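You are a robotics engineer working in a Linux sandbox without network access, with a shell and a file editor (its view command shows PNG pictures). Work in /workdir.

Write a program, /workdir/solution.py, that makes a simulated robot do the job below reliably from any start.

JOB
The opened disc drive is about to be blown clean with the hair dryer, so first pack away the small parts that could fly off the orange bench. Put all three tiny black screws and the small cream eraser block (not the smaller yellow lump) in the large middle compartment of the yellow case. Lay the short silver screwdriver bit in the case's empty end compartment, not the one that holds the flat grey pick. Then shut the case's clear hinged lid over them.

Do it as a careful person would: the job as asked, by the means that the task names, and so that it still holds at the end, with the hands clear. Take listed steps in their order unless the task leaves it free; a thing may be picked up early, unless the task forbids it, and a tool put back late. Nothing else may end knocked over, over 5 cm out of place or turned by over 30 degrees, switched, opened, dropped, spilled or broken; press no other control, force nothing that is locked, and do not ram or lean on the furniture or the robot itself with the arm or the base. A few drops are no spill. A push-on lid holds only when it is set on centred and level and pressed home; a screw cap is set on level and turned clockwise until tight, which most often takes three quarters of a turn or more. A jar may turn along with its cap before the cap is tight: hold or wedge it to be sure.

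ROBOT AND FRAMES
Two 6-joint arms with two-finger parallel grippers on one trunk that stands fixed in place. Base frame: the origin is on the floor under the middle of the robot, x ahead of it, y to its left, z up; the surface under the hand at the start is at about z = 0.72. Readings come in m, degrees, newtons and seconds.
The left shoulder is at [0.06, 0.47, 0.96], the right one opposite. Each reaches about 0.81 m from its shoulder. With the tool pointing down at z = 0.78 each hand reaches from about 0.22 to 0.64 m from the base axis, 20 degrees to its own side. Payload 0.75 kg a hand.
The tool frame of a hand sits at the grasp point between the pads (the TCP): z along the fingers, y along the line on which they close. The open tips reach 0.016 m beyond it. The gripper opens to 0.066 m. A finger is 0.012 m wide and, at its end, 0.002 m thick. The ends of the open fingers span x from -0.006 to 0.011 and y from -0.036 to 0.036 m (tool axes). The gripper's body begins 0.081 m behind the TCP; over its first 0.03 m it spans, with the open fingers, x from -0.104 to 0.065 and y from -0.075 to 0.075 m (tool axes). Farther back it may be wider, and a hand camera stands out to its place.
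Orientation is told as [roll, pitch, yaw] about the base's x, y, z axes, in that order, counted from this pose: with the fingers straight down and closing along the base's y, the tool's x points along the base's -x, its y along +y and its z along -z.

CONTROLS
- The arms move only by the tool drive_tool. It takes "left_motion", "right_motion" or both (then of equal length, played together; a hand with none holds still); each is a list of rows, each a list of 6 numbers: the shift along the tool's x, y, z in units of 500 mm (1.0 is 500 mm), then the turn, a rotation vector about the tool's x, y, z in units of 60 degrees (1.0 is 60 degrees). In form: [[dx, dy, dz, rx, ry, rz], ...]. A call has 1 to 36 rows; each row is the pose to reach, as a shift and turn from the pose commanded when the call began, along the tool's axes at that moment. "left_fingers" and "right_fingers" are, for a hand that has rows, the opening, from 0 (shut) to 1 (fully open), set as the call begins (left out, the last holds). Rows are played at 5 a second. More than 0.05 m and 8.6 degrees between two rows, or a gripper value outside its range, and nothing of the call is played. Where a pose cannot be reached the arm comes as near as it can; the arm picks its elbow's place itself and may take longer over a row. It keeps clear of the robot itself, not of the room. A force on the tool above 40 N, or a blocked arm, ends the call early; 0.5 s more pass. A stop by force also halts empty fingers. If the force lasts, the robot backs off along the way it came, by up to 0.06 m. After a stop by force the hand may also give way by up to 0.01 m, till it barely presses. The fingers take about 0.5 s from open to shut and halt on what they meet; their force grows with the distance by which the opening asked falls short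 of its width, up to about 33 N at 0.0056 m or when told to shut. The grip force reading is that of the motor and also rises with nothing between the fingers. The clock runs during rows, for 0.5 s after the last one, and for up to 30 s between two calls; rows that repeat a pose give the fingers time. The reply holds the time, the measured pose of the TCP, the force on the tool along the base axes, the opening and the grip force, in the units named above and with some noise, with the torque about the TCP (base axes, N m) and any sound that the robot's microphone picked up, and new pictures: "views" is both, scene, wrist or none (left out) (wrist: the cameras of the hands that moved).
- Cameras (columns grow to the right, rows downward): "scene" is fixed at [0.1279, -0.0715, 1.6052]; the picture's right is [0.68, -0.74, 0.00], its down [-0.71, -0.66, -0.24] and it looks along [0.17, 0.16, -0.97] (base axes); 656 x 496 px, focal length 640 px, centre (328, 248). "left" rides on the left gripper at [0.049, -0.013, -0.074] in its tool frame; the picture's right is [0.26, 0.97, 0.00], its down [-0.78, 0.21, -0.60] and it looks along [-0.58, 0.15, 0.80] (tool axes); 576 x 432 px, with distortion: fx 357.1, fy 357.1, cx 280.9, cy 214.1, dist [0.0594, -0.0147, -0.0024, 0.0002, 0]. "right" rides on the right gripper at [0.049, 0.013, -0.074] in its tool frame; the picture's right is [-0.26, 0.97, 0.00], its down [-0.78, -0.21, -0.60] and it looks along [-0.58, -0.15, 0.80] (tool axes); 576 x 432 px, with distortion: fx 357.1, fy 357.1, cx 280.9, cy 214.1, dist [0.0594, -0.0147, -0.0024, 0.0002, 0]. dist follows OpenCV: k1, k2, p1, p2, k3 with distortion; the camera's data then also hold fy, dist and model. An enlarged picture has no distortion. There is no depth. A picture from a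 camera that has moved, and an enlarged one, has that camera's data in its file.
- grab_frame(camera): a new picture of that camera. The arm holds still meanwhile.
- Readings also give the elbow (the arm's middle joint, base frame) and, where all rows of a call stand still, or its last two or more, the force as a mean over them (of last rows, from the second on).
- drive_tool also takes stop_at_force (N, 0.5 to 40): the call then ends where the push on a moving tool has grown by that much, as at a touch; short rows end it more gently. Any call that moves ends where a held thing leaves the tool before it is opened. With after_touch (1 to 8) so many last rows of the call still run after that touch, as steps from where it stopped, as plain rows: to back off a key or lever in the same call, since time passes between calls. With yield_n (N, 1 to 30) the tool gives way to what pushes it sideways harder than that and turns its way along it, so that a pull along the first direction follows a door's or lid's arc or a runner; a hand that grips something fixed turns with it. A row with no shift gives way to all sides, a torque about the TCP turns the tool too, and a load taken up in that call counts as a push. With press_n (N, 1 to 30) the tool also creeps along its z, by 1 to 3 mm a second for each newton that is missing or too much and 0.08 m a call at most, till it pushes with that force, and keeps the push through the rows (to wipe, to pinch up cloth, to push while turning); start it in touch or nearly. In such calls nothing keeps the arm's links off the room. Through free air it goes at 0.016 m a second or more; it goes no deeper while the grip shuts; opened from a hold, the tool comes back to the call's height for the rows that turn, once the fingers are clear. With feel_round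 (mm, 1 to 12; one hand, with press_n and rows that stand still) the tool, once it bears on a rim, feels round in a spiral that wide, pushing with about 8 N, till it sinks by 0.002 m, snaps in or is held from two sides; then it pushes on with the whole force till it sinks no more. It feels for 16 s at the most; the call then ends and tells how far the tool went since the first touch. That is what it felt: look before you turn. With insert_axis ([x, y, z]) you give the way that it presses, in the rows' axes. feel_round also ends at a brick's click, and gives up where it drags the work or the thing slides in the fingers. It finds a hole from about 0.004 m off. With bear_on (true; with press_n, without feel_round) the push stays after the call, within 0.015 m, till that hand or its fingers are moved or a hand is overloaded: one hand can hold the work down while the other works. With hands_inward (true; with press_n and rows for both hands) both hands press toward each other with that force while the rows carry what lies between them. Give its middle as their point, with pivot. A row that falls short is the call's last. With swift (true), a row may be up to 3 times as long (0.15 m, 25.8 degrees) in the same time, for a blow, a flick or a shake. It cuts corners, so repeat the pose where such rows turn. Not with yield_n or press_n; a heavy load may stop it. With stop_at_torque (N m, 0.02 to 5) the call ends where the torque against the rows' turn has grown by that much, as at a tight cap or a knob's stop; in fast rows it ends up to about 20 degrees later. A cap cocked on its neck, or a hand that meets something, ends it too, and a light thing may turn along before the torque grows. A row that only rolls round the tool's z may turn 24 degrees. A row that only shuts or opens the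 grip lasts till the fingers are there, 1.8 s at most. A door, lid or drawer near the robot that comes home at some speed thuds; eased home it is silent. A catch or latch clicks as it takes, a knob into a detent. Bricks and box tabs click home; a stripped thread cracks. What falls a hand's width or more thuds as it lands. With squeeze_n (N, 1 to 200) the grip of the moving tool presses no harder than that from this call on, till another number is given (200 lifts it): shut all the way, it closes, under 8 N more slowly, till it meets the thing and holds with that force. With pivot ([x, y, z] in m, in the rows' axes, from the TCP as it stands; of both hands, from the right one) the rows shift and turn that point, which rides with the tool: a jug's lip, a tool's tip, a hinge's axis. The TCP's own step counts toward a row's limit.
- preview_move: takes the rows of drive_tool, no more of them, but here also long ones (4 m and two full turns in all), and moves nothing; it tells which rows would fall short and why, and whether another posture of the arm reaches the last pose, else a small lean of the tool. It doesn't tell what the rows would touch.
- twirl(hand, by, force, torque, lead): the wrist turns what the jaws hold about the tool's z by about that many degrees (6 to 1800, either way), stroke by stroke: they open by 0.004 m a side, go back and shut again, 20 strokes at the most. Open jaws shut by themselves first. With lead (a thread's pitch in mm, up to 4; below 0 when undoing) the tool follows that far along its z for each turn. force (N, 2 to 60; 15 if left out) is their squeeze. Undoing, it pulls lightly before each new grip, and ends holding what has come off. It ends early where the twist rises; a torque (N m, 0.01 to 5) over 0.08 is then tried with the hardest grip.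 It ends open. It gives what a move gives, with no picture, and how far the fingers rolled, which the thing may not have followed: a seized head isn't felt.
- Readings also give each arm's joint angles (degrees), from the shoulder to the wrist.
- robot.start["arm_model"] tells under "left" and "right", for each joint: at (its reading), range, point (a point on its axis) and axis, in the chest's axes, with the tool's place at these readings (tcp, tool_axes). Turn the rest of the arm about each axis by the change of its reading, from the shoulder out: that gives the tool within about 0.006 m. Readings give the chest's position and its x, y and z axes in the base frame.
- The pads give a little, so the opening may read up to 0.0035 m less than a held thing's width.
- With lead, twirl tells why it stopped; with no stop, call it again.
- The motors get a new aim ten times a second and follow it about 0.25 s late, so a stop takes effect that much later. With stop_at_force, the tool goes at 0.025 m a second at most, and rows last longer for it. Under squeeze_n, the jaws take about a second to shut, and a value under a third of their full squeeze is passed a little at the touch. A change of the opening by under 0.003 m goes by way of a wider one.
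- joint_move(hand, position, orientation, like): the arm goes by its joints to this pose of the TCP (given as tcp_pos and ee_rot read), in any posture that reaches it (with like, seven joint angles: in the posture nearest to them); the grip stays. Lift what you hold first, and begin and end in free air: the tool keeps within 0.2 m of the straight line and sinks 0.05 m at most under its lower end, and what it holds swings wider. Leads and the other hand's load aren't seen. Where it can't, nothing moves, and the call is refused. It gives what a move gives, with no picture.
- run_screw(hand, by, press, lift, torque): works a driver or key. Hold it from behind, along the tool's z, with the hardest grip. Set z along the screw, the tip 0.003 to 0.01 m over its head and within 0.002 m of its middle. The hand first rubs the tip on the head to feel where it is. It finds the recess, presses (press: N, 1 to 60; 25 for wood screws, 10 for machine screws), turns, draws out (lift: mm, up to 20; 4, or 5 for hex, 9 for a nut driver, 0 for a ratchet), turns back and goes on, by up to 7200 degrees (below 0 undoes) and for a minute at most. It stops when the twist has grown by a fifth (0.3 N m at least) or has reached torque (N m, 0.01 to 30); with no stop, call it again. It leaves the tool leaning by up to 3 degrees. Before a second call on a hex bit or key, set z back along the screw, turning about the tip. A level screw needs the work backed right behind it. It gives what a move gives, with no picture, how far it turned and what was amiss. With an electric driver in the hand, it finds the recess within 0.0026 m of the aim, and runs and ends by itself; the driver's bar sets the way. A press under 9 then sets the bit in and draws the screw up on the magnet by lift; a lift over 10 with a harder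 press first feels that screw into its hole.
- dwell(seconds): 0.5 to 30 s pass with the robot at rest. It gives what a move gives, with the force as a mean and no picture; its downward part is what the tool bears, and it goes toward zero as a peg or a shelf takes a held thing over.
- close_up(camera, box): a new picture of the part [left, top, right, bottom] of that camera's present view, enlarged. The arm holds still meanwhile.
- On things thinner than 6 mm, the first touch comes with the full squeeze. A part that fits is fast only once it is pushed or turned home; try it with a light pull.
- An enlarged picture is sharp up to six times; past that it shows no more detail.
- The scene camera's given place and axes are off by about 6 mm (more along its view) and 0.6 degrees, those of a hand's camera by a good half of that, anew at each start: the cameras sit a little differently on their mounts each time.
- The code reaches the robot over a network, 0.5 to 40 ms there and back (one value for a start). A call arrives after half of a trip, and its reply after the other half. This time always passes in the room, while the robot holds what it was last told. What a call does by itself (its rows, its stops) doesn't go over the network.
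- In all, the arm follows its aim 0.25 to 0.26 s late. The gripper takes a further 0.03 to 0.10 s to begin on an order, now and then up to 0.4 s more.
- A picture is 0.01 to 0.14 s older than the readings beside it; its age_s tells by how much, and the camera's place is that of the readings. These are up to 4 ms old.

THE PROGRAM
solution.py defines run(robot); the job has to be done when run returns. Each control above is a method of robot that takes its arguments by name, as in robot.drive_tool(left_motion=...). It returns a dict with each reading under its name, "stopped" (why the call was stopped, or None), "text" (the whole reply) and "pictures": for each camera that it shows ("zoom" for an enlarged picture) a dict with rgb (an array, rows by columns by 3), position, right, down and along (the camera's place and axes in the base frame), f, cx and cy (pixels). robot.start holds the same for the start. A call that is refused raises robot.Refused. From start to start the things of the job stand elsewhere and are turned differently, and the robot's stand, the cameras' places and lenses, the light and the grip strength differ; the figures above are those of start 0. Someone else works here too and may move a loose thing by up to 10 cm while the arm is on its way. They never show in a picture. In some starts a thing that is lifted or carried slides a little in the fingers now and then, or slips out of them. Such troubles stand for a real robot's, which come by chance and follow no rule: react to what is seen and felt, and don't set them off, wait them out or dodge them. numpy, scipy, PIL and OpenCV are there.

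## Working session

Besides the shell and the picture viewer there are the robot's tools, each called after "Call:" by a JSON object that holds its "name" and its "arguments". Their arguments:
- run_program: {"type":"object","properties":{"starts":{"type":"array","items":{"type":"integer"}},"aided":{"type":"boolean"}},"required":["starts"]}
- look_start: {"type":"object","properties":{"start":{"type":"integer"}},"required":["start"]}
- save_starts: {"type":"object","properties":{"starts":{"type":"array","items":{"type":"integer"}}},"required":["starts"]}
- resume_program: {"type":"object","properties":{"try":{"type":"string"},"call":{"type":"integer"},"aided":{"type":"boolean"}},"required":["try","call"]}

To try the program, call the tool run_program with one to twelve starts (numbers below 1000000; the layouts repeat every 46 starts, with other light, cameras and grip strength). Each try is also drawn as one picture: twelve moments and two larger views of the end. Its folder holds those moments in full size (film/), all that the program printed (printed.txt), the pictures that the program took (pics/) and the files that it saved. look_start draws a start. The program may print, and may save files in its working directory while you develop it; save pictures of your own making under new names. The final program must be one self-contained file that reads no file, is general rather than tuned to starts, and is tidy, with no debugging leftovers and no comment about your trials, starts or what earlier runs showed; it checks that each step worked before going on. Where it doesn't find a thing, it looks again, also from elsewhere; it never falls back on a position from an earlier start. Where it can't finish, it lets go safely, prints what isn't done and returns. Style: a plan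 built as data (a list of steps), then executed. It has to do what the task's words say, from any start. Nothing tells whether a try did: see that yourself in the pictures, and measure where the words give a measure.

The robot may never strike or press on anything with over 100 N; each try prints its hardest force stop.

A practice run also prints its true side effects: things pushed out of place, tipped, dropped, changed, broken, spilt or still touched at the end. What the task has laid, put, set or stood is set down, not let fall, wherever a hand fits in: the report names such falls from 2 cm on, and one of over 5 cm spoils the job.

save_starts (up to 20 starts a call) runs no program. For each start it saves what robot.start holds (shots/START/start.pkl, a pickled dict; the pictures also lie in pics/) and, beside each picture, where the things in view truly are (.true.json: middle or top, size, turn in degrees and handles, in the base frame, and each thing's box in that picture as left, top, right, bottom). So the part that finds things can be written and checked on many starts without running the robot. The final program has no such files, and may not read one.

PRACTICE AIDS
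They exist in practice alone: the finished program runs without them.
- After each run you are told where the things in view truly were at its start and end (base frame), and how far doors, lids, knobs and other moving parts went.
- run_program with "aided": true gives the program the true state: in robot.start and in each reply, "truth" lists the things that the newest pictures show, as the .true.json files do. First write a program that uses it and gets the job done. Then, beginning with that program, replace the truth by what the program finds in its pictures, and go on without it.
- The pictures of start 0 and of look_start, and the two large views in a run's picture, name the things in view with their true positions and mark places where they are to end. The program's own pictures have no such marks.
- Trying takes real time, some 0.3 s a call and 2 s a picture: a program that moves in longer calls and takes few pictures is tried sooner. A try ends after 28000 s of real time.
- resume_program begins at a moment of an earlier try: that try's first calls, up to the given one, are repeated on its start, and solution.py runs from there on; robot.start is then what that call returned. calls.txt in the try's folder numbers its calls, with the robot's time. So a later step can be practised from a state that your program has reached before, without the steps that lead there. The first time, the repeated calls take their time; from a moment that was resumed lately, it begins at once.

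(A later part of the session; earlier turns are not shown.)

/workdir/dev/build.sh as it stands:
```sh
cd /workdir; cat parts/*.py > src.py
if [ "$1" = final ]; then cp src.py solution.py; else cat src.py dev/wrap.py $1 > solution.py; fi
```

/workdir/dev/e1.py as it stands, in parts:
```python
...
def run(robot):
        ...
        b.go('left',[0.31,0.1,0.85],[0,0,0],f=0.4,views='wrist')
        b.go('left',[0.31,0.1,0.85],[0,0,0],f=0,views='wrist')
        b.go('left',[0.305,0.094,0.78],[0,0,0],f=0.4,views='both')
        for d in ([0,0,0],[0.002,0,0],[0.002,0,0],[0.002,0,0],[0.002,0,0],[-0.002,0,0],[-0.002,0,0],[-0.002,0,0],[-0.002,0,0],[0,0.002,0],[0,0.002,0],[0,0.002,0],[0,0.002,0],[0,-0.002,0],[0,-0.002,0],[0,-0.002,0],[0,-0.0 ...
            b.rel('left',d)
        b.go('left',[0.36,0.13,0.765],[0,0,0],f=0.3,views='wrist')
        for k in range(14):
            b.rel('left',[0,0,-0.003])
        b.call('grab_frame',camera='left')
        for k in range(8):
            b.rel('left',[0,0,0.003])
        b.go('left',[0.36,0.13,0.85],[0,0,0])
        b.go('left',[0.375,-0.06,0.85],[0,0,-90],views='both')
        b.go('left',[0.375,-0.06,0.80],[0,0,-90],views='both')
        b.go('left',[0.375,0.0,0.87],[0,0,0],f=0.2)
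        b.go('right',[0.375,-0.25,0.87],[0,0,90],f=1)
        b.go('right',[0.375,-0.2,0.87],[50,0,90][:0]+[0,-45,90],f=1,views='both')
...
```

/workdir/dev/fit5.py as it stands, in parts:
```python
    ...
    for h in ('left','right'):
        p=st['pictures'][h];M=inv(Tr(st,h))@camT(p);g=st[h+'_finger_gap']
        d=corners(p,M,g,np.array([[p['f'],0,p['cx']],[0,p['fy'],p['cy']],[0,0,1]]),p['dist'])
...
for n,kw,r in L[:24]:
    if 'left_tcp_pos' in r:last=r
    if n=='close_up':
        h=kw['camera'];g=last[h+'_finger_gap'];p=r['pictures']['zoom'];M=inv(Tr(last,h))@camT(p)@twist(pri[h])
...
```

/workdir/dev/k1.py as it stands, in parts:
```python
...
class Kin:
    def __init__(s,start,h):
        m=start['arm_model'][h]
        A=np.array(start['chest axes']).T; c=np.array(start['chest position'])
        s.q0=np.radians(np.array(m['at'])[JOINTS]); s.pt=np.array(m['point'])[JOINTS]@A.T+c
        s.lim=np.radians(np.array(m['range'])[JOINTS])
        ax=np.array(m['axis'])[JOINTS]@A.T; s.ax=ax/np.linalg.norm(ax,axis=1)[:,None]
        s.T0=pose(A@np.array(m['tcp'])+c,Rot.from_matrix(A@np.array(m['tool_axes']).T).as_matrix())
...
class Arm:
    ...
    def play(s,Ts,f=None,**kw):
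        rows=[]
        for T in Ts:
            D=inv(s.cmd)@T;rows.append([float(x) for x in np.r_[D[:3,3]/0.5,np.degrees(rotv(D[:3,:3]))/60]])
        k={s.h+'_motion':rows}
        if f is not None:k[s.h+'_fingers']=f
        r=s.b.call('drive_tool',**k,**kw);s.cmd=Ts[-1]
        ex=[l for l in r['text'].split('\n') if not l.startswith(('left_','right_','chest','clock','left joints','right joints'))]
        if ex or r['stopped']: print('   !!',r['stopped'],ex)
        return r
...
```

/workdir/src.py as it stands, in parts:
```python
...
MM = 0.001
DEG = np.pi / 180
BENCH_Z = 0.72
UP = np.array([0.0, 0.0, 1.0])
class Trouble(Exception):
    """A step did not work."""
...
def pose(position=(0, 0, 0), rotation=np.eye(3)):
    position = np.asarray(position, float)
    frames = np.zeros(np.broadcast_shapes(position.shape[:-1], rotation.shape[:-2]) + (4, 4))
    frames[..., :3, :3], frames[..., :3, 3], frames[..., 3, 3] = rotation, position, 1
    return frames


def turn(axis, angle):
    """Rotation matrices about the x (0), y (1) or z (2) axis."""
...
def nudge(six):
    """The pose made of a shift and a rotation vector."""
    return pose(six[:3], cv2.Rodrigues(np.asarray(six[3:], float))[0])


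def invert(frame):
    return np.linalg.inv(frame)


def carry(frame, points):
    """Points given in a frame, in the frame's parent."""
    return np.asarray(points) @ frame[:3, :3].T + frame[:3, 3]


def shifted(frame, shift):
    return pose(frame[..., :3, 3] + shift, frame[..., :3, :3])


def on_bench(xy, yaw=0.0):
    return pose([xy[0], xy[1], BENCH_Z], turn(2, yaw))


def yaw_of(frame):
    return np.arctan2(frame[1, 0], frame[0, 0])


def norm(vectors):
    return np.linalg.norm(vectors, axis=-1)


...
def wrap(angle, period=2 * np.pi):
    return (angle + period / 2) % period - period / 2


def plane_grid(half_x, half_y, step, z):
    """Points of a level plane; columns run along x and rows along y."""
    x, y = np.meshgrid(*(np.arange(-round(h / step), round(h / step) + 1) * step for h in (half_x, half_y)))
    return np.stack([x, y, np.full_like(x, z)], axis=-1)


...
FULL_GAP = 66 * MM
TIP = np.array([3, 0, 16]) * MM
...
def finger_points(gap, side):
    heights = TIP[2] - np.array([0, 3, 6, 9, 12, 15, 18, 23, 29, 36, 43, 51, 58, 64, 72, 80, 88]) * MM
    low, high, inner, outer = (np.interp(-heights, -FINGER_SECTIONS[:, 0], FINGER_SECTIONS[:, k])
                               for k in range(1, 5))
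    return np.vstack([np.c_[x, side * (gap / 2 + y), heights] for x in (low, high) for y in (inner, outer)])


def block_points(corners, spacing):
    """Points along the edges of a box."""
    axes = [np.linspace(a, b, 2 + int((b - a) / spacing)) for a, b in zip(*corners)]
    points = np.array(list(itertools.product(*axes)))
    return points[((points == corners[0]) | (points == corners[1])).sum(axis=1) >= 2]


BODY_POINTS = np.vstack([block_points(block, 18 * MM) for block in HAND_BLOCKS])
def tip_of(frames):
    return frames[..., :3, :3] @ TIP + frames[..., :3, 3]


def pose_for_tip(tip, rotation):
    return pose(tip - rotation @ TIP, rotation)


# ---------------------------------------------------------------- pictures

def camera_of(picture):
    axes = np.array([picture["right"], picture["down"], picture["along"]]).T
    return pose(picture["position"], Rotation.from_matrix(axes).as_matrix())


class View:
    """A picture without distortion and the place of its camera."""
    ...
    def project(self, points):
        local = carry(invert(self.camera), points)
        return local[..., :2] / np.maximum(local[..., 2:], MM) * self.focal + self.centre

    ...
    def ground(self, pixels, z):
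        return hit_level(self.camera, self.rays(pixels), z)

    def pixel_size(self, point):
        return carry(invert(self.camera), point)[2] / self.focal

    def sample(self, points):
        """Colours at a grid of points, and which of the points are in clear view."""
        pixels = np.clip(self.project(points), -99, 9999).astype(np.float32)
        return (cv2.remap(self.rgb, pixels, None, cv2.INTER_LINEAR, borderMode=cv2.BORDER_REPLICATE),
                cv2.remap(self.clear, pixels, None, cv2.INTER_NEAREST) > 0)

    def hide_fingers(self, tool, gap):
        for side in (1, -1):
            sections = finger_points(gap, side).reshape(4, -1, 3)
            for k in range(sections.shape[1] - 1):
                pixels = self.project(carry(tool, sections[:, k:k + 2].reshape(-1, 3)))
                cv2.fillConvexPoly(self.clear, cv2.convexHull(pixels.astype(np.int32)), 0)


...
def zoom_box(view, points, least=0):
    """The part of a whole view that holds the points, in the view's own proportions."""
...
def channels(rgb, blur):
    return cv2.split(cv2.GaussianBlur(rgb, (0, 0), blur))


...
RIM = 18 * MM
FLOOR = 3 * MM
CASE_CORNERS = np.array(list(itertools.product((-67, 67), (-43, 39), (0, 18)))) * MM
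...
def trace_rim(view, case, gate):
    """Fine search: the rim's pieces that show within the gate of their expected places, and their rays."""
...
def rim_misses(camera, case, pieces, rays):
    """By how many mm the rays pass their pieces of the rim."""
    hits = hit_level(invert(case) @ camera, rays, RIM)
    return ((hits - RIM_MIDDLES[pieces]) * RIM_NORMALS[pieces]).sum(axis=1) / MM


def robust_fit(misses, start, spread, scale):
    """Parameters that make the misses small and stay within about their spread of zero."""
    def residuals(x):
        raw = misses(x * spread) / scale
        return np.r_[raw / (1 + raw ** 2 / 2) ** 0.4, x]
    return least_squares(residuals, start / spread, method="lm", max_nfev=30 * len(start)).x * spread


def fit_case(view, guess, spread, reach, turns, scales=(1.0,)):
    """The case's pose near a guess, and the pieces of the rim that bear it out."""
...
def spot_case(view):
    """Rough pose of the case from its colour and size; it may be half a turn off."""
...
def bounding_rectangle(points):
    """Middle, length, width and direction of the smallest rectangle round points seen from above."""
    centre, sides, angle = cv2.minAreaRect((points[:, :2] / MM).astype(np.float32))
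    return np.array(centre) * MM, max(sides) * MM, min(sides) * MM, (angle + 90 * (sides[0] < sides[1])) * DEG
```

```bash
cd /workdir && cat > parts/30_parts.py <<'E'
# ---------------------------------------------------------------- the small parts

PART_HEIGHT = 7 * MM


@dataclass(frozen=True)
class Kind:
    name: str
    length: float
    width: float
    squeeze: float


SCREW = Kind("screw", 4.5 * MM, 4.5 * MM, 12)
ERASER = Kind("eraser", 26 * MM, 12 * MM, 12)
BIT = Kind("bit", 40 * MM, 7 * MM, 15)


@dataclass(eq=False)
class Part:
    kind: Kind
    centre: np.ndarray
    yaw: float
    level: float
    doubt: float


class Patch:
    """The surface at one level, drawn from above out of one or more views."""

    def __init__(self, views, frame, half_x, half_y, step):
        self.level, self.step = frame[2, 3], step
        self.grid = carry(frame, plane_grid(half_x, half_y, step, PART_HEIGHT / 2))
        self.rgb, self.clear = views[0].sample(self.grid)
        for view in views[1:]:
            rgb, clear = view.sample(self.grid)
            self.rgb[clear] = rgb[clear]
            self.clear |= clear
        self.red, self.green, self.blue = channels(self.rgb, 0.35 * MM / step)
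        self.redness = (self.red - self.green) / (self.red + self.green + 50)

    def morph(self, image, operation, size):
        cells = round(size / self.step) | 1
        return cv2.morphologyEx(image.astype(np.float32), operation, np.ones((cells, cells), np.uint8))

    def blobs(self, mask):
        """Cells and bounding rectangles of the small blobs of a mask that are wholly in view."""
        labels, _ = ndimage.label(mask | ~self.clear, np.ones((3, 3)))
        for cells in ndimage.value_indices(labels, ignore_value=0).values():
            if 5 * MM ** 2 < len(cells[0]) * self.step ** 2 < 700 * MM ** 2 and self.clear[cells].all():
                yield cells, *bounding_rectangle(self.grid[cells])

    def part(self, kind, xy, yaw, doubt):
        return Part(kind, np.r_[xy, self.level + PART_HEIGHT / 2], yaw, self.level, doubt)

    def screws(self):
        shade = self.red / np.maximum(self.morph(self.red, cv2.MORPH_CLOSE, 10 * MM), 1)
        pale = self.redness < 0.6 * self.morph(self.redness, cv2.MORPH_CLOSE, 10 * MM)
        for cells, xy, length, width, yaw in self.blobs((shade < 0.55) & pale):
            if length < 14 * MM and 2 * MM < width < 7 * MM:
                yield self.part(SCREW, xy, yaw, shade[cells].min())

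    def pale_parts(self):
        pale = self.redness < np.maximum(0.5 * self.morph(self.redness, cv2.MORPH_CLOSE, 25 * MM), 0.08)
        for cells, xy, length, width, yaw in self.blobs(pale):
            if 22 * MM < length < 35 * MM and 10 * MM < width < 22 * MM:
                yield self.part(ERASER, xy, yaw, abs(length / ERASER.length - 1))
            elif 25 * MM < length < 47 * MM and 2 * MM < width < 11 * MM:
                yield self.part(BIT, xy, yaw, abs(length / BIT.length - 1))

    def parts(self):
        return sorted([*self.screws(), *self.pale_parts()], key=lambda part: part.doubt)


E
cat > parts/40_room.py <<'E'
# ---------------------------------------------------------------- what the hand must keep clear of

# Walls, dividers and ribs of the case.
CASE_BLOCKS = np.array([[[-66.7, -38.5, 0], [-57.1, 39, 18]], [[57.1, -38.5, 0], [66.7, 39, 18]],
                        [[-66.7, 32.9, 0], [66.7, 39, 18]], [[-66.7, -44, 0], [66.7, -34.9, 18]],
                        [[-36.5, -35, 0], [-34.5, 33, 15]], [[22.5, -35, 0], [24.5, 33, 15]],
                        [[-17, -7, 0], [-8, 28, 6]], [[0, -6, 0], [15.5, 8, 6]]]) * MM
HINGE = np.array([0, -41, 17]) * MM
LID_BLOCK = np.array([[-57, 0, -2], [57, 80, 3]]) * MM
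# The plate that carries the robot's arms.
TRUNK_BLOCK = np.array([[-0.3, -0.7, 0.0], [0.18, 0.7, 0.835]])


def block_distance(points, corners):
    beyond = np.abs(points - corners.mean(axis=0)) - (corners[1] - corners[0]) / 2
    return norm(np.maximum(beyond, 0)) + np.minimum(beyond.max(axis=-1), 0)


def lid_frame(case, angle):
    return case @ pose(HINGE, turn(0, angle))


class Room:
    """The case, its lid and a map of all else on the bench: narrow things count as low, broad ones as tall."""

    def __init__(self, case, lid_angle, patch, view):
        self.case, self.lid_angle = case, lid_angle
        self.origin, self.step = patch.grid[0, 0, :2], patch.step
        self.low = patch.morph((patch.redness < 0.12) & patch.clear, cv2.MORPH_OPEN, 1.5 * MM).astype(np.uint8)
        for outline in (carry(case, CASE_CORNERS), carry(lid_frame(case, lid_angle), block_points(LID_BLOCK, 1))):
            self.erase(view.ground(view.project(outline), BENCH_Z))
        self.tall = patch.morph(self.low, cv2.MORPH_OPEN, 22 * MM).astype(np.uint8)
        self.measure()

    def cells(self, points):
        return np.rint((points[..., :2] - self.origin) / self.step).astype(np.int32)

    def erase(self, points):
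        hull = cv2.convexHull(self.cells(points))
        cv2.fillConvexPoly(self.low, hull, 0)
        cv2.polylines(self.low, [hull], True, 0, round(7 * MM / self.step))

    def measure(self):
        self.layers = [(height, (cv2.distanceTransform(1 - mask, cv2.DIST_L2, 3)
                                 - cv2.distanceTransform(mask, cv2.DIST_L2, 3)) * self.step)
                       for height, mask in ((9 * MM, self.low), (55 * MM, self.tall))]

    def take_out(self, part):
        corners = np.array(list(itertools.product((-0.5, 0.5), (-0.5, 0.5), (0,))))
        self.erase(carry(on_bench(part.centre, part.yaw), corners * [part.kind.length, part.kind.width, 0]))
        self.measure()

    def clearance(self, frames, gap, mind_lid=True):
        """The free space round the hand in each of its poses."""
        shape = np.vstack([finger_points(gap, 1), finger_points(gap, -1), BODY_POINTS])
        points = shape @ np.swapaxes(frames[..., :3, :3], -1, -2) + frames[..., None, :3, 3]
        free = np.where(shape[:, 2] < -10 * MM, points[..., 2] - BENCH_Z - 5 * MM, 1.0)
        near = points[..., 2] < TRUNK_BLOCK[1, 2] + 30 * MM
        points = points[near]
        spaces = [free[near], block_distance(points, TRUNK_BLOCK) - 12 * MM]
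        in_case = carry(invert(self.case), points)
        spaces += [block_distance(in_case, block) for block in CASE_BLOCKS]
        if mind_lid:
            in_lid = carry(invert(lid_frame(self.case, self.lid_angle)), points)
            spaces.append(block_distance(in_lid, LID_BLOCK) - 2 * MM)
        column, row = np.clip(self.cells(points), 0, np.array(self.low.shape[::-1]) - 1).T
        spaces += [np.maximum(distance[row, column], points[:, 2] - BENCH_Z - height) + MM
                   for height, distance in self.layers]
        free[near] = np.min(spaces, axis=0)
        return free.min(axis=-1)


E
cat > parts/50_arm.py <<'E'
# ---------------------------------------------------------------- the arms

UPPER_ARM = np.array([0.06, 0.0, 0.3])
FOREARM = 0.3
HAND_LENGTH = 0.2
MOVING_JOINTS = [0, 1, 3, 4, 5, 6]
DOWN = np.diag([-1.0, 1.0, -1.0])
# Likely errors of the six joint readings, of the camera's mount and of the shoulder's place.
ERROR_SPREAD = np.r_[np.array([1.5, 0.5, 0.5, 3.5, 3.5, 3.5]) * DEG, np.array([3, 3, 6]) * MM, [0.35 * DEG] * 3,
                     np.array([12, 12, 1.5]) * MM]


def forward(joints):
    """Poses of the tool about the shoulder."""
    waist, shoulder, elbow, roll, bend, spin = np.moveaxis(joints, -1, 0)
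    upper = turn(2, waist) @ turn(1, shoulder)
    fore = upper @ turn(1, elbow)
    hand = fore @ turn(2, roll) @ turn(1, bend) @ turn(2, spin)
    return pose(upper @ UPPER_ARM + fore[..., 2] * FOREARM + hand[..., 2] * HAND_LENGTH, hand)


def inverse(frames):
    """Joint angles for poses about the shoulder; NaN where they lie too far off."""
    wrist = frames[..., :3, 3] - frames[..., :3, 2] * HAND_LENGTH
    length, slant = norm(UPPER_ARM), np.arctan2(UPPER_ARM[0], UPPER_ARM[2])
    cosine = (norm(wrist) ** 2 - length ** 2 - FOREARM ** 2) / (2 * length * FOREARM)
    fold = np.arccos(np.where(np.abs(cosine) <= 1, cosine, np.nan))
    waist = np.arctan2(wrist[..., 1], wrist[..., 0])
    shoulder = (np.arctan2(norm(wrist[..., :2]), wrist[..., 2]) - slant
                - np.arctan2(FOREARM * np.sin(fold), length + FOREARM * np.cos(fold)))
    hand = turn(1, -shoulder - fold - slant) @ turn(2, -waist) @ frames[..., :3, :3]
    return np.stack([waist, shoulder, fold + slant, np.arctan2(hand[..., 1, 2], hand[..., 0, 2]),
                     np.arccos(np.clip(hand[..., 2, 2], -1, 1)), np.arctan2(hand[..., 2, 1], -hand[..., 2, 0])], -1)


def row_between(start, frames):
    """Rows of drive_tool that lead from one pose to others."""
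    change = invert(start) @ frames
    return np.c_[change[:, :3, 3] / 0.5, Rotation.from_matrix(change[:, :3, :3]).as_rotvec() / (60 * DEG)]


def joint_loads(joints):
    """How the lag of each joint scales with the arm's posture."""
    loads = np.ones(6)
    loads[1] = norm(forward(joints)[:2, 3]) / 0.5
    return loads


class Link:
    """The robot and its latest readings."""

    def __init__(self, robot):
        self.robot, self.readings = robot, robot.start

    def call(self, control, **arguments):
        try:
            reply = getattr(self.robot, control)(**arguments)
        except self.robot.Refused as refusal:
            raise Trouble(f"{control} was refused: {refusal}") from refusal
        if "left_tcp_pos" in reply:
            self.readings = reply
        return reply

    def picture(self, camera, box=None):
        if box is None:
            return self.call("grab_frame", camera=camera)["pictures"][camera]
        return self.call("close_up", camera=camera, box=box)["pictures"]["zoom"]


class Arm:
    """One arm, with the errors of its readings and the lag of its joints taken out."""

    def __init__(self, link, side):
        self.link, self.side = link, side
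        start = link.robot.start
        model = start["arm_model"][side]
        self.shoulder = np.array(model["point"][1]) + start["chest position"]
        self.limits = np.array(model["range"])[MOVING_JOINTS].T * DEG + [[4 * DEG], [-3 * DEG]]
        self.limits[0, 4] = 15 * DEG
        self.lens = start["pictures"][side]
        self.mount = invert(self.read_pose()) @ camera_of(self.lens)
        self.errors, self.calibrated = np.zeros(len(ERROR_SPREAD)), False
        self.aim, self.gap = self.joints(), self.read("finger_gap")
        self.lags = np.array([[-0.2, -1.6, -0.5, -0.6, -0.35, -0.4], [0.2, 0.7, 0.5, 0.6, 0.35, 0.4]]) * DEG

    def read(self, name):
        return self.link.readings[f"{self.side}_{name}"]

    def read_pose(self):
        rotation = Rotation.from_euler("xyz", self.read("ee_rot"), degrees=True).as_matrix()
        return pose(self.read("tcp_pos"), rotation @ DOWN)

    def joints(self):
        return inverse(shifted(self.read_pose(), -self.shoulder))

    def tool_at(self, joints, errors=None):
        errors = self.errors if errors is None else errors
        return shifted(forward(joints + errors[:6]), self.shoulder + errors[12:])

    def camera_at(self, joints, errors):
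        return self.tool_at(joints, errors) @ self.mount @ nudge(errors[6:12])

    def tool(self):
        return self.tool_at(self.joints())

    def tip(self):
        return tip_of(self.tool())

    def joints_for(self, frames):
        return wrap(inverse(shifted(frames, -self.shoulder - self.errors[12:])) - self.errors[:6])

    def slack(self, frames):
        """How far each pose keeps the joints from their limits; below zero where it is out of reach."""
        joints = self.joints_for(frames)
        return np.nan_to_num(np.minimum(joints - self.limits[0], self.limits[1] - joints).min(axis=-1), nan=-1.0)

    def look(self, points):
        """A close picture of the points, and the joint angles at which it was taken."""
        whole = View(self.lens, self.camera_at(self.joints(), self.errors))
        picture = self.link.picture(self.side, zoom_box(whole, points))
        joints = inverse(shifted(camera_of(picture) @ invert(self.mount), -self.shoulder))
        view = View(picture, self.camera_at(joints, self.errors))
        view.hide_fingers(self.tool_at(joints), self.read("finger_gap"))
        return view, joints

    def path(self, stations, pace):
        """Poses that take the fingertips in straight lines through the stations, one pace apart."""
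        frames, previous = [], self.tool()
        for station in stations:
            first, last = self.joints_for(previous), self.joints_for(station)
            ends = tip_of(previous), tip_of(station)
            count = int(max(norm(ends[1] - ends[0]) / pace, np.abs(last - first).max() / (6 * DEG))) + 2
            rotations = self.tool_at(np.linspace(first, last, count))[:, :3, :3]
            frames.append(pose_for_tip(np.linspace(*ends, count), rotations)[1:])
            previous = station
        return np.concatenate(frames)

    def drive(self, aims, gap=None, **options):
        """Send joint aims as rows, cutting steps that are too long for one row."""
        aims = np.vstack([self.aim, aims])
        steps = row_between(forward(aims[:-1]), forward(aims[1:]))
        cuts = np.maximum(norm(steps[:, :3]) / 0.09, norm(steps[:, 3:]) / 0.135).astype(int) + 2
        aims = np.vstack([np.linspace(a, b, count)[1:] for a, b, count in zip(aims, aims[1:], cuts)])
        if gap is not None:
            self.gap = gap
            options[f"{self.side}_fingers"] = float(np.clip(gap / FULL_GAP, 0, 1))
        for chunk in np.array_split(aims, -(-len(aims) // 36)):
            options[f"{self.side}_motion"] = row_between(forward(self.aim), forward(chunk)).tolist()
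            reply = self.link.call("drive_tool", **options)
            self.aim = chunk[-1]
            if reply["stopped"] or "out of reach" in reply["text"]:
                self.aim = self.joints()
                raise Trouble(f"the {self.side} arm stopped: {reply['stopped'] or 'out of reach'}")

    def follow(self, path, gap=None, in_touch=False):
        """Move through joint positions, with each aim ahead by the lag of the way its joint turns."""
        previous = self.joints()
        lead, way, aims = self.aim - previous, np.zeros(6), []
        for joints in path:
            turning = np.abs(joints - previous) > 0.03 * DEG
            way = np.where(turning, np.sign(joints - previous), way)
            previous = np.where(turning, joints, previous)
            lead = np.where(way == 0, lead, np.where(way > 0, self.lags[1], self.lags[0]) * joint_loads(joints))
            aims.append(previous + lead)
        self.drive(aims + aims[-1:], gap)
        if not in_touch:
            lag = (self.aim - self.joints()) / joint_loads(previous)
            self.lags = np.where([way < 0, way > 0], lag, self.lags)

    def edge_to(self, tip, in_touch=False):
        """A small move of the fingertips with the wrist held still."""
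        joints = self.joints()
        tips = tip_of(self.tool_at(joints + np.eye(4, 6, -1) * 1e-4))
        joints[:3] += np.linalg.solve((tips[1:] - tips[0]).T / 1e-4, tip - tips[0])
        self.follow([joints], in_touch=in_touch)

    def move(self, stations, pace=35 * MM, tolerance=6 * MM, gap=None):
        if self.slack(np.array(stations)).min() < -2 * DEG:
            raise Trouble(f"the {self.side} arm cannot reach there")
        self.follow(self.joints_for(self.path(stations, pace)), gap)
        goal = tip_of(stations[-1])
        for _ in range(6):
            if norm(goal - self.tip()) < tolerance:
                return
            self.edge_to(goal)
        if norm(goal - self.tip()) > tolerance + 2 * MM:
            raise Trouble(f"the {self.side} arm does not get to its place")

    def feel_down(self, floor):
        """Lower the fingertips in small steps until they bear on something near the point, then ease off."""
        for height in np.arange(self.tip()[2] - floor[2], -8 * MM, -1.5 * MM)[1:]:
            self.edge_to(floor + UP * height, in_touch=True)
            if self.tip()[2] > floor[2] + height + 1.5 * MM:
                break
        self.relax()

    def relax(self):
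        joints, aim = self.joints(), self.aim.copy()
        aim[:3] = (joints + np.clip(self.aim - joints, *(0.8 * self.lags * joint_loads(joints))))[:3]
        self.drive([aim])

    def set_fingers(self, gap, rows=3, **options):
        self.drive([self.aim] * rows, gap, **options)


E
cat > parts/60_grips.py <<'E'
# ---------------------------------------------------------------- choosing poses and routes

TRAVEL_HEIGHT = 135 * MM
CARRY_HEIGHT = 32 * MM
HOVER = 30 * MM
GRASP_ROOM = 11 * MM
RELEASE_ROOM = 3 * MM


@dataclass(eq=False)
class Grip:
    """A way to hold a part: the angle from its length to the fingers' width, and the hand's lean."""
    arm: Arm
    across: float
    pitch: float
    roll: float
    cost: float


def hand_rotation(yaw, pitch, roll):
    return turn(2, yaw) @ turn(0, roll) @ turn(1, pitch) @ DOWN


def leanings(yaws):
    """Yaw, pitch and roll of all hand orientations to try, and how awkward each is."""
    yaw, pitch, roll = (values.ravel() for values in
                        np.meshgrid(yaws, np.arange(-40, 41, 5) * DEG, np.arange(-20, 21, 5) * DEG))
    return yaw, pitch, roll, ((pitch - 3 * DEG) / (22 * DEG)) ** 2 + (roll / (9 * DEG)) ** 2


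def held_width(kind, across):
    return kind.width if abs(np.cos(across)) > 0.7 else kind.length


def backed_off(frames, distance):
    return shifted(frames, -frames[..., :3, 2] * np.asarray(distance)[..., None])


def raised(frames, height, along_tool=False):
    """The poses with the fingertips at least at that height over the bench."""
    rise = np.maximum(BENCH_Z + height - tip_of(frames)[..., 2], 0)
    return backed_off(frames, rise / -frames[..., 2, 2]) if along_tool else shifted(frames, UP * rise[..., None])


def pose_round(centre, level, rotation, gap):
    """Poses with the fingers round a point and their lowest corner at the level."""
    corner_drop = 5.5 * MM * np.abs(rotation[..., 2, 0]) + (gap / 2 + MM) * np.abs(rotation[..., 2, 1])
    beyond = (level + corner_drop - centre[..., 2]) / rotation[..., 2, 2]
    return pose_for_tip(centre + rotation[..., 2] * beyond[..., None], rotation)


def grasp_pose(part, across, pitch, roll):
    gap = held_width(part.kind, np.ravel(across)[0]) + GRASP_ROOM
    return pose_round(part.centre, part.level, hand_rotation(part.yaw + across, pitch, roll), gap)


def pose_costs(arm, room, stations, gap, costs, wanted):
    """Costs of pose sequences with tight reach and tight room added; infinite where they fail or come too dear."""
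    slack = arm.slack(stations).min(axis=0)
    costs = np.where(slack > 0, costs + np.maximum(1 - slack / (4 * DEG), 0), np.inf)
    total = np.full(len(costs), np.inf)
    for batch in np.array_split(np.argsort(costs), len(costs) // 60 + 1):
        if not costs[batch[0]] < total.min() + 1:
            break
        free = room.clearance(stations[:, batch], gap).min(axis=0)
        total[batch] = np.where(free > 0, costs[batch] + 4 * np.maximum(1 - free / wanted, 0) ** 2, np.inf)
    return total


def plan_releases(arm, room, kind, across, spot, lean=None):
    """Poses that lay a held part on a spot of the case's floor, best first, and their costs."""
    target = room.case @ pose([spot[0], spot[1], FLOOR], turn(2, spot[2]))
    turns = np.arange(0, 360, 15 if kind is SCREW else 180) * DEG
    yaw, pitch, roll, costs = leanings(yaw_of(target) + across + turns)
    dip = np.zeros_like(yaw)
    if lean is not None and kind is not SCREW:
        tilt = np.hypot(pitch - lean[0], roll - lean[1])
        costs, dip = costs + (tilt / (15 * DEG)) ** 2, np.sin(tilt) * kind.length / 2
    gap = held_width(kind, across) + RELEASE_ROOM
    drops = np.arange(2.5, 14, 1.5)[:, None] * MM
    lowest = pose_round(target[:3, 3] + UP * PART_HEIGHT / 2, target[2, 3], hand_rotation(yaw, pitch, roll), gap)
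    frames = shifted(lowest, UP * drops[..., None]).reshape(-1, 4, 4)
    costs = np.where(drops > dip + MM, costs + drops / (3 * MM), np.inf).ravel()
    stations = np.array([frames, raised(frames, CARRY_HEIGHT), raised(frames, TRAVEL_HEIGHT)])
    costs = pose_costs(arm, room, stations, gap, costs, 2 * MM)
    order = np.argsort(costs)[:np.isfinite(costs).sum()]
    return frames[order], costs[order]


def plan_grip(arms, room, part, spot, tried=()):
    """The best grip with which one arm can both take the part and lay it on the spot."""
    grips = []
    for arm, first in itertools.product(arms, (0, np.pi / 2) if part.kind is ERASER else (0,)):
        across, pitch, roll, costs = leanings(first + np.arange(0, 360, 15 if part.kind is SCREW else 180) * DEG)
        frames = grasp_pose(part, across, pitch, roll)
        for frame in tried:
            costs = costs + 3 * (frames[:, :3, 0] @ frame[:3, 0] > 0.7)
        stations = np.array([frames, backed_off(frames, HOVER / 2), raised(frames, TRAVEL_HEIGHT, True)])
        costs = pose_costs(arm, room, stations, held_width(part.kind, first) + GRASP_ROOM, costs, 5 * MM)
        costs += first / 3 + 4 * norm(part.centre - arm.shoulder)
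        for k in np.argsort(costs)[:1 if part.kind is SCREW else 8]:
            if np.isfinite(costs[k]):
                laying = plan_releases(arm, room, part.kind, across[k], spot, (pitch[k], roll[k]))[1]
                grips += [Grip(arm, across[k], pitch[k], roll[k], costs[k] + cost) for cost in laying[:1]]
    if not grips:
        raise Trouble(f"no arm can take the {part.kind.name} where it lies")
    return min(grips, key=lambda grip: grip.cost)


def choose_route(arm, room, routes, gap):
    """The first of the routes with ample room, or else the roomiest one; None if all are blocked."""
    best_free, best = -MM, None
    for route in routes:
        if arm.slack(np.array(route)).min() < -DEG:
            continue
        frames = arm.path(route, 8 * MM)
        if arm.slack(frames).min() < -DEG:
            continue
        tips = tip_of(frames)
        wanted = np.minimum(np.minimum(norm(tips - arm.tip()), norm(tips - tips[-1])) / 4, 9 * MM)
        free = room.clearance(frames, gap)
        if (free >= wanted).all():
            return route
        if free.min() > -MM and (free - wanted).min() + 9 * MM > best_free:
            best_free, best = (free - wanted).min() + 9 * MM, route
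    return best


def high_routes(start, goal):
    """Ways for an empty hand over everything on the bench."""
    for out, back in itertools.product((False, True), repeat=2):
        yield [raised(start, TRAVEL_HEIGHT, out), raised(goal, TRAVEL_HEIGHT, back), goal]


def low_routes(arm, case, goal):
    """Ways close over the bench and round the lid, shortest first, so that a part that slips cannot fall far."""
    ring = carry(case, [[x * MM, y * MM, CARRY_HEIGHT] for x, y in itertools.product(
        (-170, -120, 0, 120), (-180, -120, 20, 90)) if (x, y) != (0, 20)])
    start, ends = arm.tip(), np.array([arm.joints(), arm.joints_for(goal)])
    lines = [np.array([start, *via, tip_of(goal)]) for count in range(3) for via in itertools.permutations(ring, count)]
    for line in sorted(lines, key=lambda points: norm(np.diff(points, axis=0)).sum())[:60]:
        covered = np.cumsum(norm(np.diff(line, axis=0)))
        shares = np.minimum(covered / covered[max(len(covered) - 2, 0)], 1)[:, None]
        yield list(pose_for_tip(line[1:], arm.tool_at(ends[0] + shares * (ends[1] - ends[0]))[:, :3, :3]))


def viewpoints(arm, target):
    """Poses from which the hand camera sees a point between the open fingers, and the ways toward the camera."""
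    yaw, pitch, roll, _ = leanings(np.arange(0, 360, 15) * DEG)
    rotations = hand_rotation(yaw, pitch, roll)
    toward = -rotations @ arm.mount[:3, 2]
    to_tip = rotations @ (TIP - arm.mount[:3, 3])
    distance = (BENCH_Z + TRAVEL_HEIGHT - target[2] - to_tip[:, 2]) / np.maximum(toward[:, 2], 0.1)
    frames = pose_for_tip(target + toward * distance[:, None] + to_tip, rotations)
    usable = ((toward[:, 2] > 0.68) & (arm.slack(frames) > 5 * DEG) & (np.hypot(pitch, roll) < 33 * DEG)
              & (tip_of(frames)[:, 0] > TRUNK_BLOCK[1, 0] + 60 * MM))
    return frames[usable], toward[usable]


def spread_out(features, first, count):
    """Indices of rows that lie far from each other."""
    chosen = [first]
    while len(chosen) < count:
        chosen.append(int(np.min([norm(features - features[k]) for k in chosen], axis=0).argmax()))
    return chosen


E
cat > parts/70_job.py <<'E'
# ---------------------------------------------------------------- the job

WORK_MIDDLE, WORK_HALF = (0.45, 0.0), (0.27, 0.46)
SMALL_TURNS = np.arange(-4, 5, 2) * DEG


def square_round(centre, half):
    return centre + np.array(list(itertools.product((-half, half), (-half, half), (0,))))


class Job:
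    def __init__(self, robot):
        self.link = Link(robot)
        self.arms = [Arm(self.link, side) for side in ("left", "right")]
        self.scene_fix = None
        self.room = None
        self.loose = []
        self.tried = []

    # ---- moving about

    def park(self, arm):
        home = pose([0.28, 0.4 * np.sign(arm.shoulder[1]), 0.98], DOWN)
        if norm(arm.tip() - tip_of(home)) > 30 * MM:
            self.travel(arm, home, FULL_GAP, 20 * MM)

    def travel(self, arm, goal, gap, tolerance=6 * MM):
        """Take the empty hand to a pose; the fingers are set once they are well above the bench."""
        routes = list(high_routes(arm.tool(), goal))
        route = choose_route(arm, self.room, routes, min(gap, arm.gap)) if self.room else routes[0]
        if route is None:
            raise Trouble(f"the {arm.side} hand has no free way")
        if norm(tip_of(route[0]) - arm.tip()) > 12 * MM:
            arm.move(route[:1], 20 * MM, 12 * MM)
        if norm(tip_of(route[1]) - tip_of(goal)) > MM:
            arm.move(route[1:2], gap=gap)
            arm.move([goal], 20 * MM, tolerance)
        else:
            arm.move([goal], tolerance=tolerance, gap=gap)

    def bring_in(self, arm):
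        for other in self.arms:
            if other is not arm:
                self.park(other)
        if not arm.calibrated:
            self.calibrate(arm)

    # ---- looking

    def scene_view(self, box=None):
        picture = self.link.picture("scene", box)
        return View(picture, (np.eye(4) if self.scene_fix is None else self.scene_fix) @ camera_of(picture))

    def locate_case(self, whole):
        """The case by the scene camera, whose place is corrected the first time so that the case lies level."""
        guess = spot_case(whole)
        if guess is None:
            raise Trouble("the yellow case is not in view")
        view = self.scene_view(zoom_box(whole, square_round(guess[:3, 3], 85 * MM)))
        first = self.scene_fix is None
        spread = np.r_[20 * MM, 20 * MM, np.array([20 * MM, 0.6 * DEG, 0.6 * DEG]) * (1 if first else 0.01), 5 * DEG]
        fits = [fit_case(view, guess @ pose(rotation=turn(2, angle)), spread, 10 * MM, SMALL_TURNS)
                for angle in (0, np.pi)]
        found, pieces = max(fits, key=lambda fit: len(fit[1]))
        if len(pieces) < 40:
            raise Trouble("the rim of the case does not show")
        case = on_bench(found[:2, 3], yaw_of(found))
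        if first:
            self.scene_fix = case @ invert(found)
            whole.camera = self.scene_fix @ whole.camera
        return case

    def survey(self):
        """Map the bench with both arms out of the way."""
        for arm in self.arms:
            self.park(arm)
        whole = self.scene_view()
        case = self.locate_case(whole)
        area = on_bench(WORK_MIDDLE)
        size = np.array(whole.rgb.shape[1::-1])
        count = int(whole.pixel_size(case[:3, 3]) / (0.65 * MM)) + 1
        points = carry(area, plane_grid(*WORK_HALF, 20 * MM, 0)).reshape(-1, 3)
        tiles = np.unique(whole.project(points[norm(points - case[:3, 3]) < 0.38]) * count // size, axis=0)
        views = [self.scene_view([int(v) for v in np.r_[np.maximum(tile * size / count - 4, 0),
                                                        np.minimum((tile + 1) * size / count + 4, size)]])
                 for tile in tiles if 0 <= tile.min() and tile.max() < count]
        patch = Patch(views, area, *WORK_HALF, 0.5 * MM)
        self.room = Room(case, 110 * DEG, patch, whole)
        self.loose = [part for part in patch.parts()
                      if block_distance(carry(invert(case), part.centre), CASE_CORNERS[[0, -1]]) > 0]

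    def calibrate(self, arm):
        """Find the errors of the arm's readings from views of the case's rim."""
        case = self.room.case
        frames, _ = viewpoints(arm, case[:3, 3])
        joints = arm.joints_for(frames)
        chosen = sorted(spread_out(joints * [2, 2, 1, 2, 2, 1], int(np.abs(joints[:, 5]).argmin()), 6),
                        key=lambda k: joints[k, 5])
        shots = []

        def refit(scale):
            arm.errors = robust_fit(lambda errors: np.concatenate(
                [rim_misses(arm.camera_at(angles, errors), case, *seen) for _, angles, seen in shots]),
                arm.errors, ERROR_SPREAD, scale)

        for k in chosen[::-1]:
            self.travel(arm, frames[k], FULL_GAP, 15 * MM)
            view, angles = arm.look(square_round(case[:3, 3], 85 * MM))
            found, pieces = fit_case(view, case, np.r_[[30 * MM] * 3, [6 * DEG] * 3], 55 * MM,
                                     np.arange(-14, 15, 2) * DEG, np.arange(0.91, 1.1, 0.03))
            if len(pieces) > 25:
                shots.append([view, angles, trace_rim(view, found, MM)])
                refit(2.0)
        for gate, scale in ((2.5 * MM, 1.0), (1.5 * MM, 0.7)):
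            for shot in shots:
                shot[0].camera = arm.camera_at(shot[1], arm.errors)
                shot[2] = trace_rim(shot[0], case, gate)
            refit(scale)
        borne_out = [np.sum(np.abs(rim_misses(arm.camera_at(angles, arm.errors), case, *seen)) < 1) for _, angles, seen in shots]
        if sum(count > 25 for count in borne_out) < 5:
            arm.errors = np.zeros_like(arm.errors)
            raise Trouble(f"the {arm.side} camera's views of the case do not agree")
        arm.calibrated = True
        return shots

    def find_again(self, arm, part):
        """The part as the hand camera sees it from close by."""
        half = part.kind.length / 2 + 25 * MM
        view, _ = arm.look(square_round(part.centre, half))
        patch = Patch([view], pose([*part.centre[:2], part.level]), half + 10 * MM, half + 10 * MM, 0.2 * MM)
        found = [other for other in patch.parts() if other.kind is part.kind]
        if not found:
            raise Trouble(f"the {part.kind.name} is not where it was seen")
        return min(found, key=lambda other: norm(other.centre - part.centre))

    def sight_case(self, arm):
        """The case as the hand camera sees it from close by."""
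        view, _ = arm.look(carry(self.room.case, CASE_CORNERS))
        spread = np.r_[4 * MM, 4 * MM, 0.5 * MM, 0.2 * DEG, 0.2 * DEG, 2 * DEG]
        found, pieces = fit_case(view, self.room.case, spread, 4 * MM, SMALL_TURNS / 2)
        if len(pieces) < 10:
            raise Trouble("the case is not where it was seen")
        return found

    # ---- handling a part

    def holds(self, arm, kind):
        arm.look(square_round(arm.tip(), 12 * MM))
        return True

    def pick(self, part, grip):
        arm = grip.arm
        gap = held_width(part.kind, grip.across) + GRASP_ROOM
        grasp = grasp_pose(part, grip.across, grip.pitch, grip.roll)
        self.tried.append(grasp)
        self.travel(arm, backed_off(grasp, HOVER), gap, 3 * MM)
        seen = self.find_again(arm, part)
        part.centre = seen.centre
        if part.kind is not SCREW:
            part.yaw += wrap(seen.yaw - part.yaw, np.pi)
        grasp = grasp_pose(part, grip.across, grip.pitch, grip.roll)
        arm.move([backed_off(grasp, 10 * MM)], 8 * MM, MM)
        arm.move([shifted(grasp, UP * 3 * MM)], 4 * MM, MM)
        arm.feel_down(tip_of(grasp))
        arm.look(square_round(arm.tip(), 20 * MM))
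        arm.set_fingers(0, 6, squeeze_n=part.kind.squeeze)
        arm.move([raised(grasp, CARRY_HEIGHT, True)], 8 * MM, 3 * MM)
        if not self.holds(arm, part.kind):
            raise Trouble(f"the {part.kind.name} is not in the fingers")

    def lay(self, part, grip, spot):
        arm, width = grip.arm, held_width(part.kind, grip.across)
        releases, _ = plan_releases(arm, self.room, part.kind, grip.across, spot, (grip.pitch, grip.roll))
        for release in releases[:12]:
            route = choose_route(arm, self.room, low_routes(arm, self.room.case, raised(release, CARRY_HEIGHT)), width)
            if route:
                break
        else:
            raise Trouble(f"there is no free way to the case with the {part.kind.name}")
        for station in route:
            arm.move([station], 20 * MM, 3 * MM)
        if not self.holds(arm, part.kind):
            raise Trouble(f"the {part.kind.name} slipped on the way")
        release = self.sight_case(arm) @ invert(self.room.case) @ release
        arm.move([raised(release, RIM + 4 * MM)], 5 * MM, MM)
        arm.move([release], 4 * MM, 0.8 * MM)
        arm.look(square_round(arm.tip(), 30 * MM))
        arm.set_fingers(width + RELEASE_ROOM, 4)
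        arm.move([raised(release, CARRY_HEIGHT)], 5 * MM)
        arm.look(square_round(arm.tip(), 30 * MM))

    def pack(self, kind, spot):
        found = [part for part in self.loose if part.kind is kind]
        if not found:
            raise Trouble(f"no {kind.name} is to be seen")
        part = found[0]
        self.loose.remove(part)
        self.room.take_out(part)
        grip = plan_grip(self.arms, self.room, part, spot, self.tried)
        while not grip.arm.calibrated:
            self.bring_in(grip.arm)
            grip = plan_grip(self.arms, self.room, part, spot, self.tried)
        self.bring_in(grip.arm)
        self.pick(part, grip)
        self.lay(part, grip, spot)
        self.tried = []


E
cat > dev/wrap.py <<'E'


# ================= dev wrapper
import pickle, sys, time, traceback, functools
np.set_printoptions(precision=2, suppress=True, linewidth=200)
LOG = []
TXT = open('dev.txt', 'w') if __name__ != 'devsrc' else sys.stdout
def say(*a):
    print(len(LOG) - 1, *a, file=TXT); TXT.flush()
def strip(r):
    r = dict(r); r['pictures'] = {c: {k: v for k, v in p.items() if k != 'rgb'} for c, p in r.get('pictures', {}).items()}; return r
class Recorder:
    def __init__(s, robot):
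        s._r = robot; s.start = robot.start; s.Refused = robot.Refused; LOG.append(['start', {}, strip(robot.start), {}])
    def __getattr__(s, name):
        def f(**kw):
            r = getattr(s._r, name)(**kw); LOG.append([name, kw, strip(r), {}])
            ex = [l for l in r['text'].split('\n') if not l.startswith(('left_', 'right_', 'chest', 'clock', 'left joints', 'right joints', 'truth')) and 'times; it has' not in l]
            if ex or r['stopped']: say('   !!', r['stopped'], ex)
            return r
        return f
def hook(owner, name, after):
    f = owner[name] if isinstance(owner, dict) else getattr(owner, name)
    @functools.wraps(f)
    def g(*a, **k):
        t = time.process_time(); r = f(*a, **k); g.dt = time.process_time() - t
        try: after(r, *a, **k)
        except Exception: say('hook', name, traceback.format_exc())
        return r
    if isinstance(owner, dict): owner[name] = g
    else: setattr(owner, name, g)
G = globals()
def _look(r, arm, pts, *a, **k): LOG[-1][3].update(camera=r[0].camera, tool=arm.tool_at(r[1]), gap=arm.read('finger_gap'), joints=r[1], by=sys._getframe(2).f_code.co_name, side=arm.side, points=pts, case=JOB[0].room.case if JOB and JOB[0].room else None)
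hook(Arm, 'look', _look)
hook(Job, 'scene_view', lambda r, j, *a, **k: LOG[-1][3].update(camera=r.camera, by=sys._getframe(2).f_code.co_name))
JOB = []
hook(Job, '__init__', lambda r, j, *a: JOB.append(j))
hook(Arm, 'follow', lambda r, arm, path, gap=None, in_touch=False: LOG[-1][3].update(side=arm.side, path=np.array(path), aim=arm.aim, q=arm.joints(), touch=in_touch, tip=arm.tip(), err=(arm.tip() - tip_of(arm.tool_at(path[-1]))) / MM, by=sys._getframe(2).f_code.co_name))
def _cal(shots, job, arm):
    e = arm.errors; say('cal', arm.side, e[:6] / DEG, e[6:9] / MM, e[9:12] / DEG, e[12:] / MM); LOG[-1][3].update(errors=e)
    if shots: say('   ', [(len(s[2][0]), round(float(np.sqrt(np.mean(rim_misses(arm.camera_at(s[1], e), job.room.case, *s[2]) ** 2))), 2)) for s in shots])
hook(Job, 'calibrate', _cal)
def _sur(r, j):
    say('survey case', j.room.case[:2, 3] / MM, round(yaw_of(j.room.case) / DEG, 1), 'lid', round(j.room.lid_angle / DEG), [(p.kind.name, *np.rint(p.centre[:2] / MM).astype(int).tolist(), round(float(p.doubt), 2)) for p in j.loose]); LOG[-1][3].update(case=j.room.case, fix=j.scene_fix)
hook(Job, 'survey', _sur)
hook(Job, 'find_again', lambda r, j, arm, p: (say('  seen', p.kind.name, (r.centre - p.centre)[:2] / MM, round(wrap(r.yaw - p.yaw, np.pi) / DEG, 1)), LOG[-1][3].update(kind=p.kind.name, centre=r.centre, yaw=r.yaw)))
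hook(Job, 'sight_case', lambda r, j, arm: say('  case off', (invert(j.room.case) @ r)[:3, 3] / MM, round(yaw_of(invert(j.room.case) @ r) / DEG, 1)))
hook(Job, 'holds', lambda r, j, arm, kind, *a: (say('  holds', r, 'gap', arm.read('finger_gap'), arm.read('finger_force')), LOG[-1][3].update(kind=kind.name)))
hook(Arm, 'feel_down', lambda r, arm, floor, *a, **k: say('  touch', (arm.tip() - floor) / MM))
hook(G, 'plan_grip', lambda g, arms, room, p, *a: say('grip', p.kind.name, p.centre[:2] / MM, g.arm.side, np.array([g.across, g.pitch, g.roll]) / DEG, round(g.cost, 1), 't', round(plan_grip.dt, 1)))
_run = G.get('run')
def run(robot):
    try:
        (G.get('trial') or _run)(Recorder(robot))
    except Exception:
        say(traceback.format_exc()); print(traceback.format_exc()[-400:])
    finally:
        if __name__ != 'devsrc': pickle.dump(LOG, open('log.pkl', 'wb'))
E
cat > dev/x1.py <<'E'
def trial(robot):
    job = Job(robot); job.survey()
E
bash dev/build.sh dev/x1.py; python3 -c "import solution"; rm -f dev.txt; df -h . | tail -1; du -sh runs
```

```text
/dev/vda        252G  1.8G   80G   3% /
158M	runs
```

Call:
{"name": "run_program", "arguments": {"starts": [0,3], "aided": true}}

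```text
start 0: the program ran to its end; ended at 5 s after 12 calls; force stops 0; side effects: none; picture: runs/008_start0/film.png
truly, at the start (base frame, m): screw case middle well top [0.375, -0.072, 0.723], turned -90.0 degrees; eraser middle [0.305, 0.094, 0.723], turned 152.0 degrees; driver bit middle [0.236, 0.058, 0.723], turned 25.0 degrees; screw case near well top [0.333, -0.072, 0.723], turned -90.0 degrees; clear case lid middle [0.38, -0.126, 0.774], turned to 110.0 degrees (shut 0.0, open 180.0); red meter plug middle [0.551, 0.316, 0.758], turned -102.0 degrees; test lead middle [0.507, 0.325, 0.73]; prying pick middle [0.424, -0.055, 0.724], turned -90.0 degrees; screw case middle [0.38, -0.07, 0.729], turned -90.0 degrees; zero knob middle [0.604, 0.308, 0.755], turned to -0.0 degrees (shut -90.0, open 90.0); hair dryer cord middle [0.493, -0.253, 0.726]; range dial middle [0.587, 0.352, 0.756], turned to -0.0 degrees (shut 0.0, open 330.0); test lead middle [0.607, 0.364, 0.748]; multimeter middle [0.623, 0.343, 0.737], turned -102.0 degrees; laser sled middle [0.685, 0.085, 0.76], slid to 0.0 (shut 0.0, open 0.016); near memory clip middle [0.617, -0.038, 0.748], turned to 0.0 degrees (shut 0.0, open 4.0)
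truly, at the end (base frame, m): screw case middle well top [0.375, -0.072, 0.723], turned -90.0 degrees; laptop screw middle [0.284, -0.143, 0.723], turned -134.0 degrees; eraser middle [0.305, 0.094, 0.723], turned 152.0 degrees; driver bit middle [0.236, 0.058, 0.723], turned 25.0 degrees; screw case near well top [0.333, -0.072, 0.723], turned -90.0 degrees; clear case lid middle [0.38, -0.126, 0.774], turned to 110.0 degrees (shut 0.0, open 180.0); network plug middle [0.503, 0.356, 0.724], turned -137.0 degrees; test lead middle [0.507, 0.325, 0.73]; hair dryer cord middle [0.493, -0.253, 0.726]; red meter plug middle [0.551, 0.316, 0.758], turned -102.0 degrees; phone plug middle [0.52, 0.517, 0.726], turned 98.0 degrees; white network cable middle [0.548, 0.482, 0.736]; white usb lead middle [0.551, 0.479, 0.734]; range dial middle [0.587, 0.352, 0.756], turned to -0.0 degrees (shut 0.0, open 330.0); rosin lump middle [0.592, -0.443, 0.744], turned -90.0 degrees; charger cable middle [0.551, 0.529, 0.726]
truly, parts that move: clear case lid turns from 0 (shut) to 180 (open) degrees: 110 at the start, 110 to 110 on the way, 110 at the end; zero knob turns from -90 (shut) to 90 (open) degrees: -0 at the start, -0 to -0 on the way, -0 at the end; range dial turns from 0 (shut) to 330 (open) degrees: -0 at the start, -0 to -0 on the way, -0 at the end; laser sled slides from 0 (shut) to 16 (open) mm: 0 at the start, 0 to 0 on the way, 0 at the end; near memory clip turns from 0 (shut) to 4 (open) degrees: 0 at the start, 0 to 0 on the way, 0 at the end

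start 3: the program ran to its end; ended at 6 s after 12 calls; force stops 0; side effects: none; picture: runs/008_start3/film.png
truly, at the start (base frame, m): screw case middle well top [0.457, 0.073, 0.723], turned -45.0 degrees; laptop screw middle [0.308, 0.031, 0.723], turned 179.0 degrees; laptop screw middle [0.484, 0.014, 0.723], turned 162.0 degrees; eraser middle [0.298, 0.185, 0.723], turned -64.0 degrees; driver bit middle [0.322, 0.015, 0.723], turned -136.0 degrees; screw case near well top [0.428, 0.044, 0.723], turned -45.0 degrees; clear case lid middle [0.499, 0.038, 0.774], turned to 110.0 degrees (shut 0.0, open 180.0); laser sled middle [0.565, 0.404, 0.76], slid to 0.0 (shut 0.0, open 0.016); near memory clip middle [0.604, 0.268, 0.748], turned to 0.0 degrees (shut 0.0, open 4.0); drive spindle middle [0.602, 0.395, 0.76], turned to -0.0 degrees (shut 0.0, open 360.0); memory module middle [0.623, 0.298, 0.746], turned -40.0 degrees; disc drive middle [0.603, 0.394, 0.758], turned -56.0 degrees; disc tray middle [0.592, 0.41, 0.756], slid to 0.0 (shut 0.0, open 0.095); opened laptop middle [0.612, 0.302, 0.74], turned -40.0 degrees; black laptop lid middle [0.611, 0.301, 0.723], turned to -0.0 degrees (shut 0.0, open 125.0); far memory clip middle [0.649, 0.322, 0.748], turned to 0.0 degrees (shut 0.0, open 4.0)
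truly, at the end (base frame, m): screw case middle well top [0.457, 0.073, 0.723], turned -45.0 degrees; eraser middle [0.298, 0.185, 0.723], turned -64.0 degrees; driver bit middle [0.322, 0.015, 0.723], turned -136.0 degrees; screw case near well top [0.428, 0.044, 0.723], turned -45.0 degrees; clear case lid middle [0.499, 0.038, 0.774], turned to 110.0 degrees (shut 0.0, open 180.0); test lead middle [0.27, 0.447, 0.73]; laser sled middle [0.565, 0.404, 0.76], slid to 0.0 (shut 0.0, open 0.016); disc tray middle [0.592, 0.41, 0.756], slid to 0.0 (shut 0.0, open 0.095); drive spindle middle [0.602, 0.395, 0.76], turned to -0.0 degrees (shut 0.0, open 360.0); disc drive middle [0.603, 0.394, 0.758], turned -56.0 degrees; near memory clip middle [0.604, 0.268, 0.748], turned to 0.0 degrees (shut 0.0, open 4.0); memory module middle [0.623, 0.298, 0.746], turned -40.0 degrees; prying pick middle [0.48, 0.119, 0.724], turned -45.0 degrees; rubber foot middle [0.57, 0.591, 0.727], turned -10.0 degrees; black laptop lid middle [0.611, 0.301, 0.723], turned to -0.0 degrees (shut 0.0, open 125.0); opened laptop middle [0.612, 0.302, 0.74], turned -40.0 degrees
truly, parts that move: clear case lid turns from 0 (shut) to 180 (open) degrees: 110 at the start, 110 to 110 on the way, 110 at the end; laser sled slides from 0 (shut) to 16 (open) mm: 0 at the start, 0 to 0 on the way, 0 at the end; near memory clip turns from 0 (shut) to 4 (open) degrees: 0 at the start, 0 to 0 on the way, 0 at the end; drive spindle turns from 0 (shut) to 360 (open) degrees: -0 at the start, -0 to -0 on the way, -0 at the end; disc tray slides from 0 (shut) to 95 (open) mm: 0 at the start, 0 to 0 on the way, 0 at the end; black laptop lid turns from 0 (shut) to 125 (open) degrees: -0 at the start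, -0 to -0 on the way, -0 at the end; far memory clip turns from 0 (shut) to 4 (open) degrees: 0 at the start, 0 to 0 on the way, 0 at the end
```

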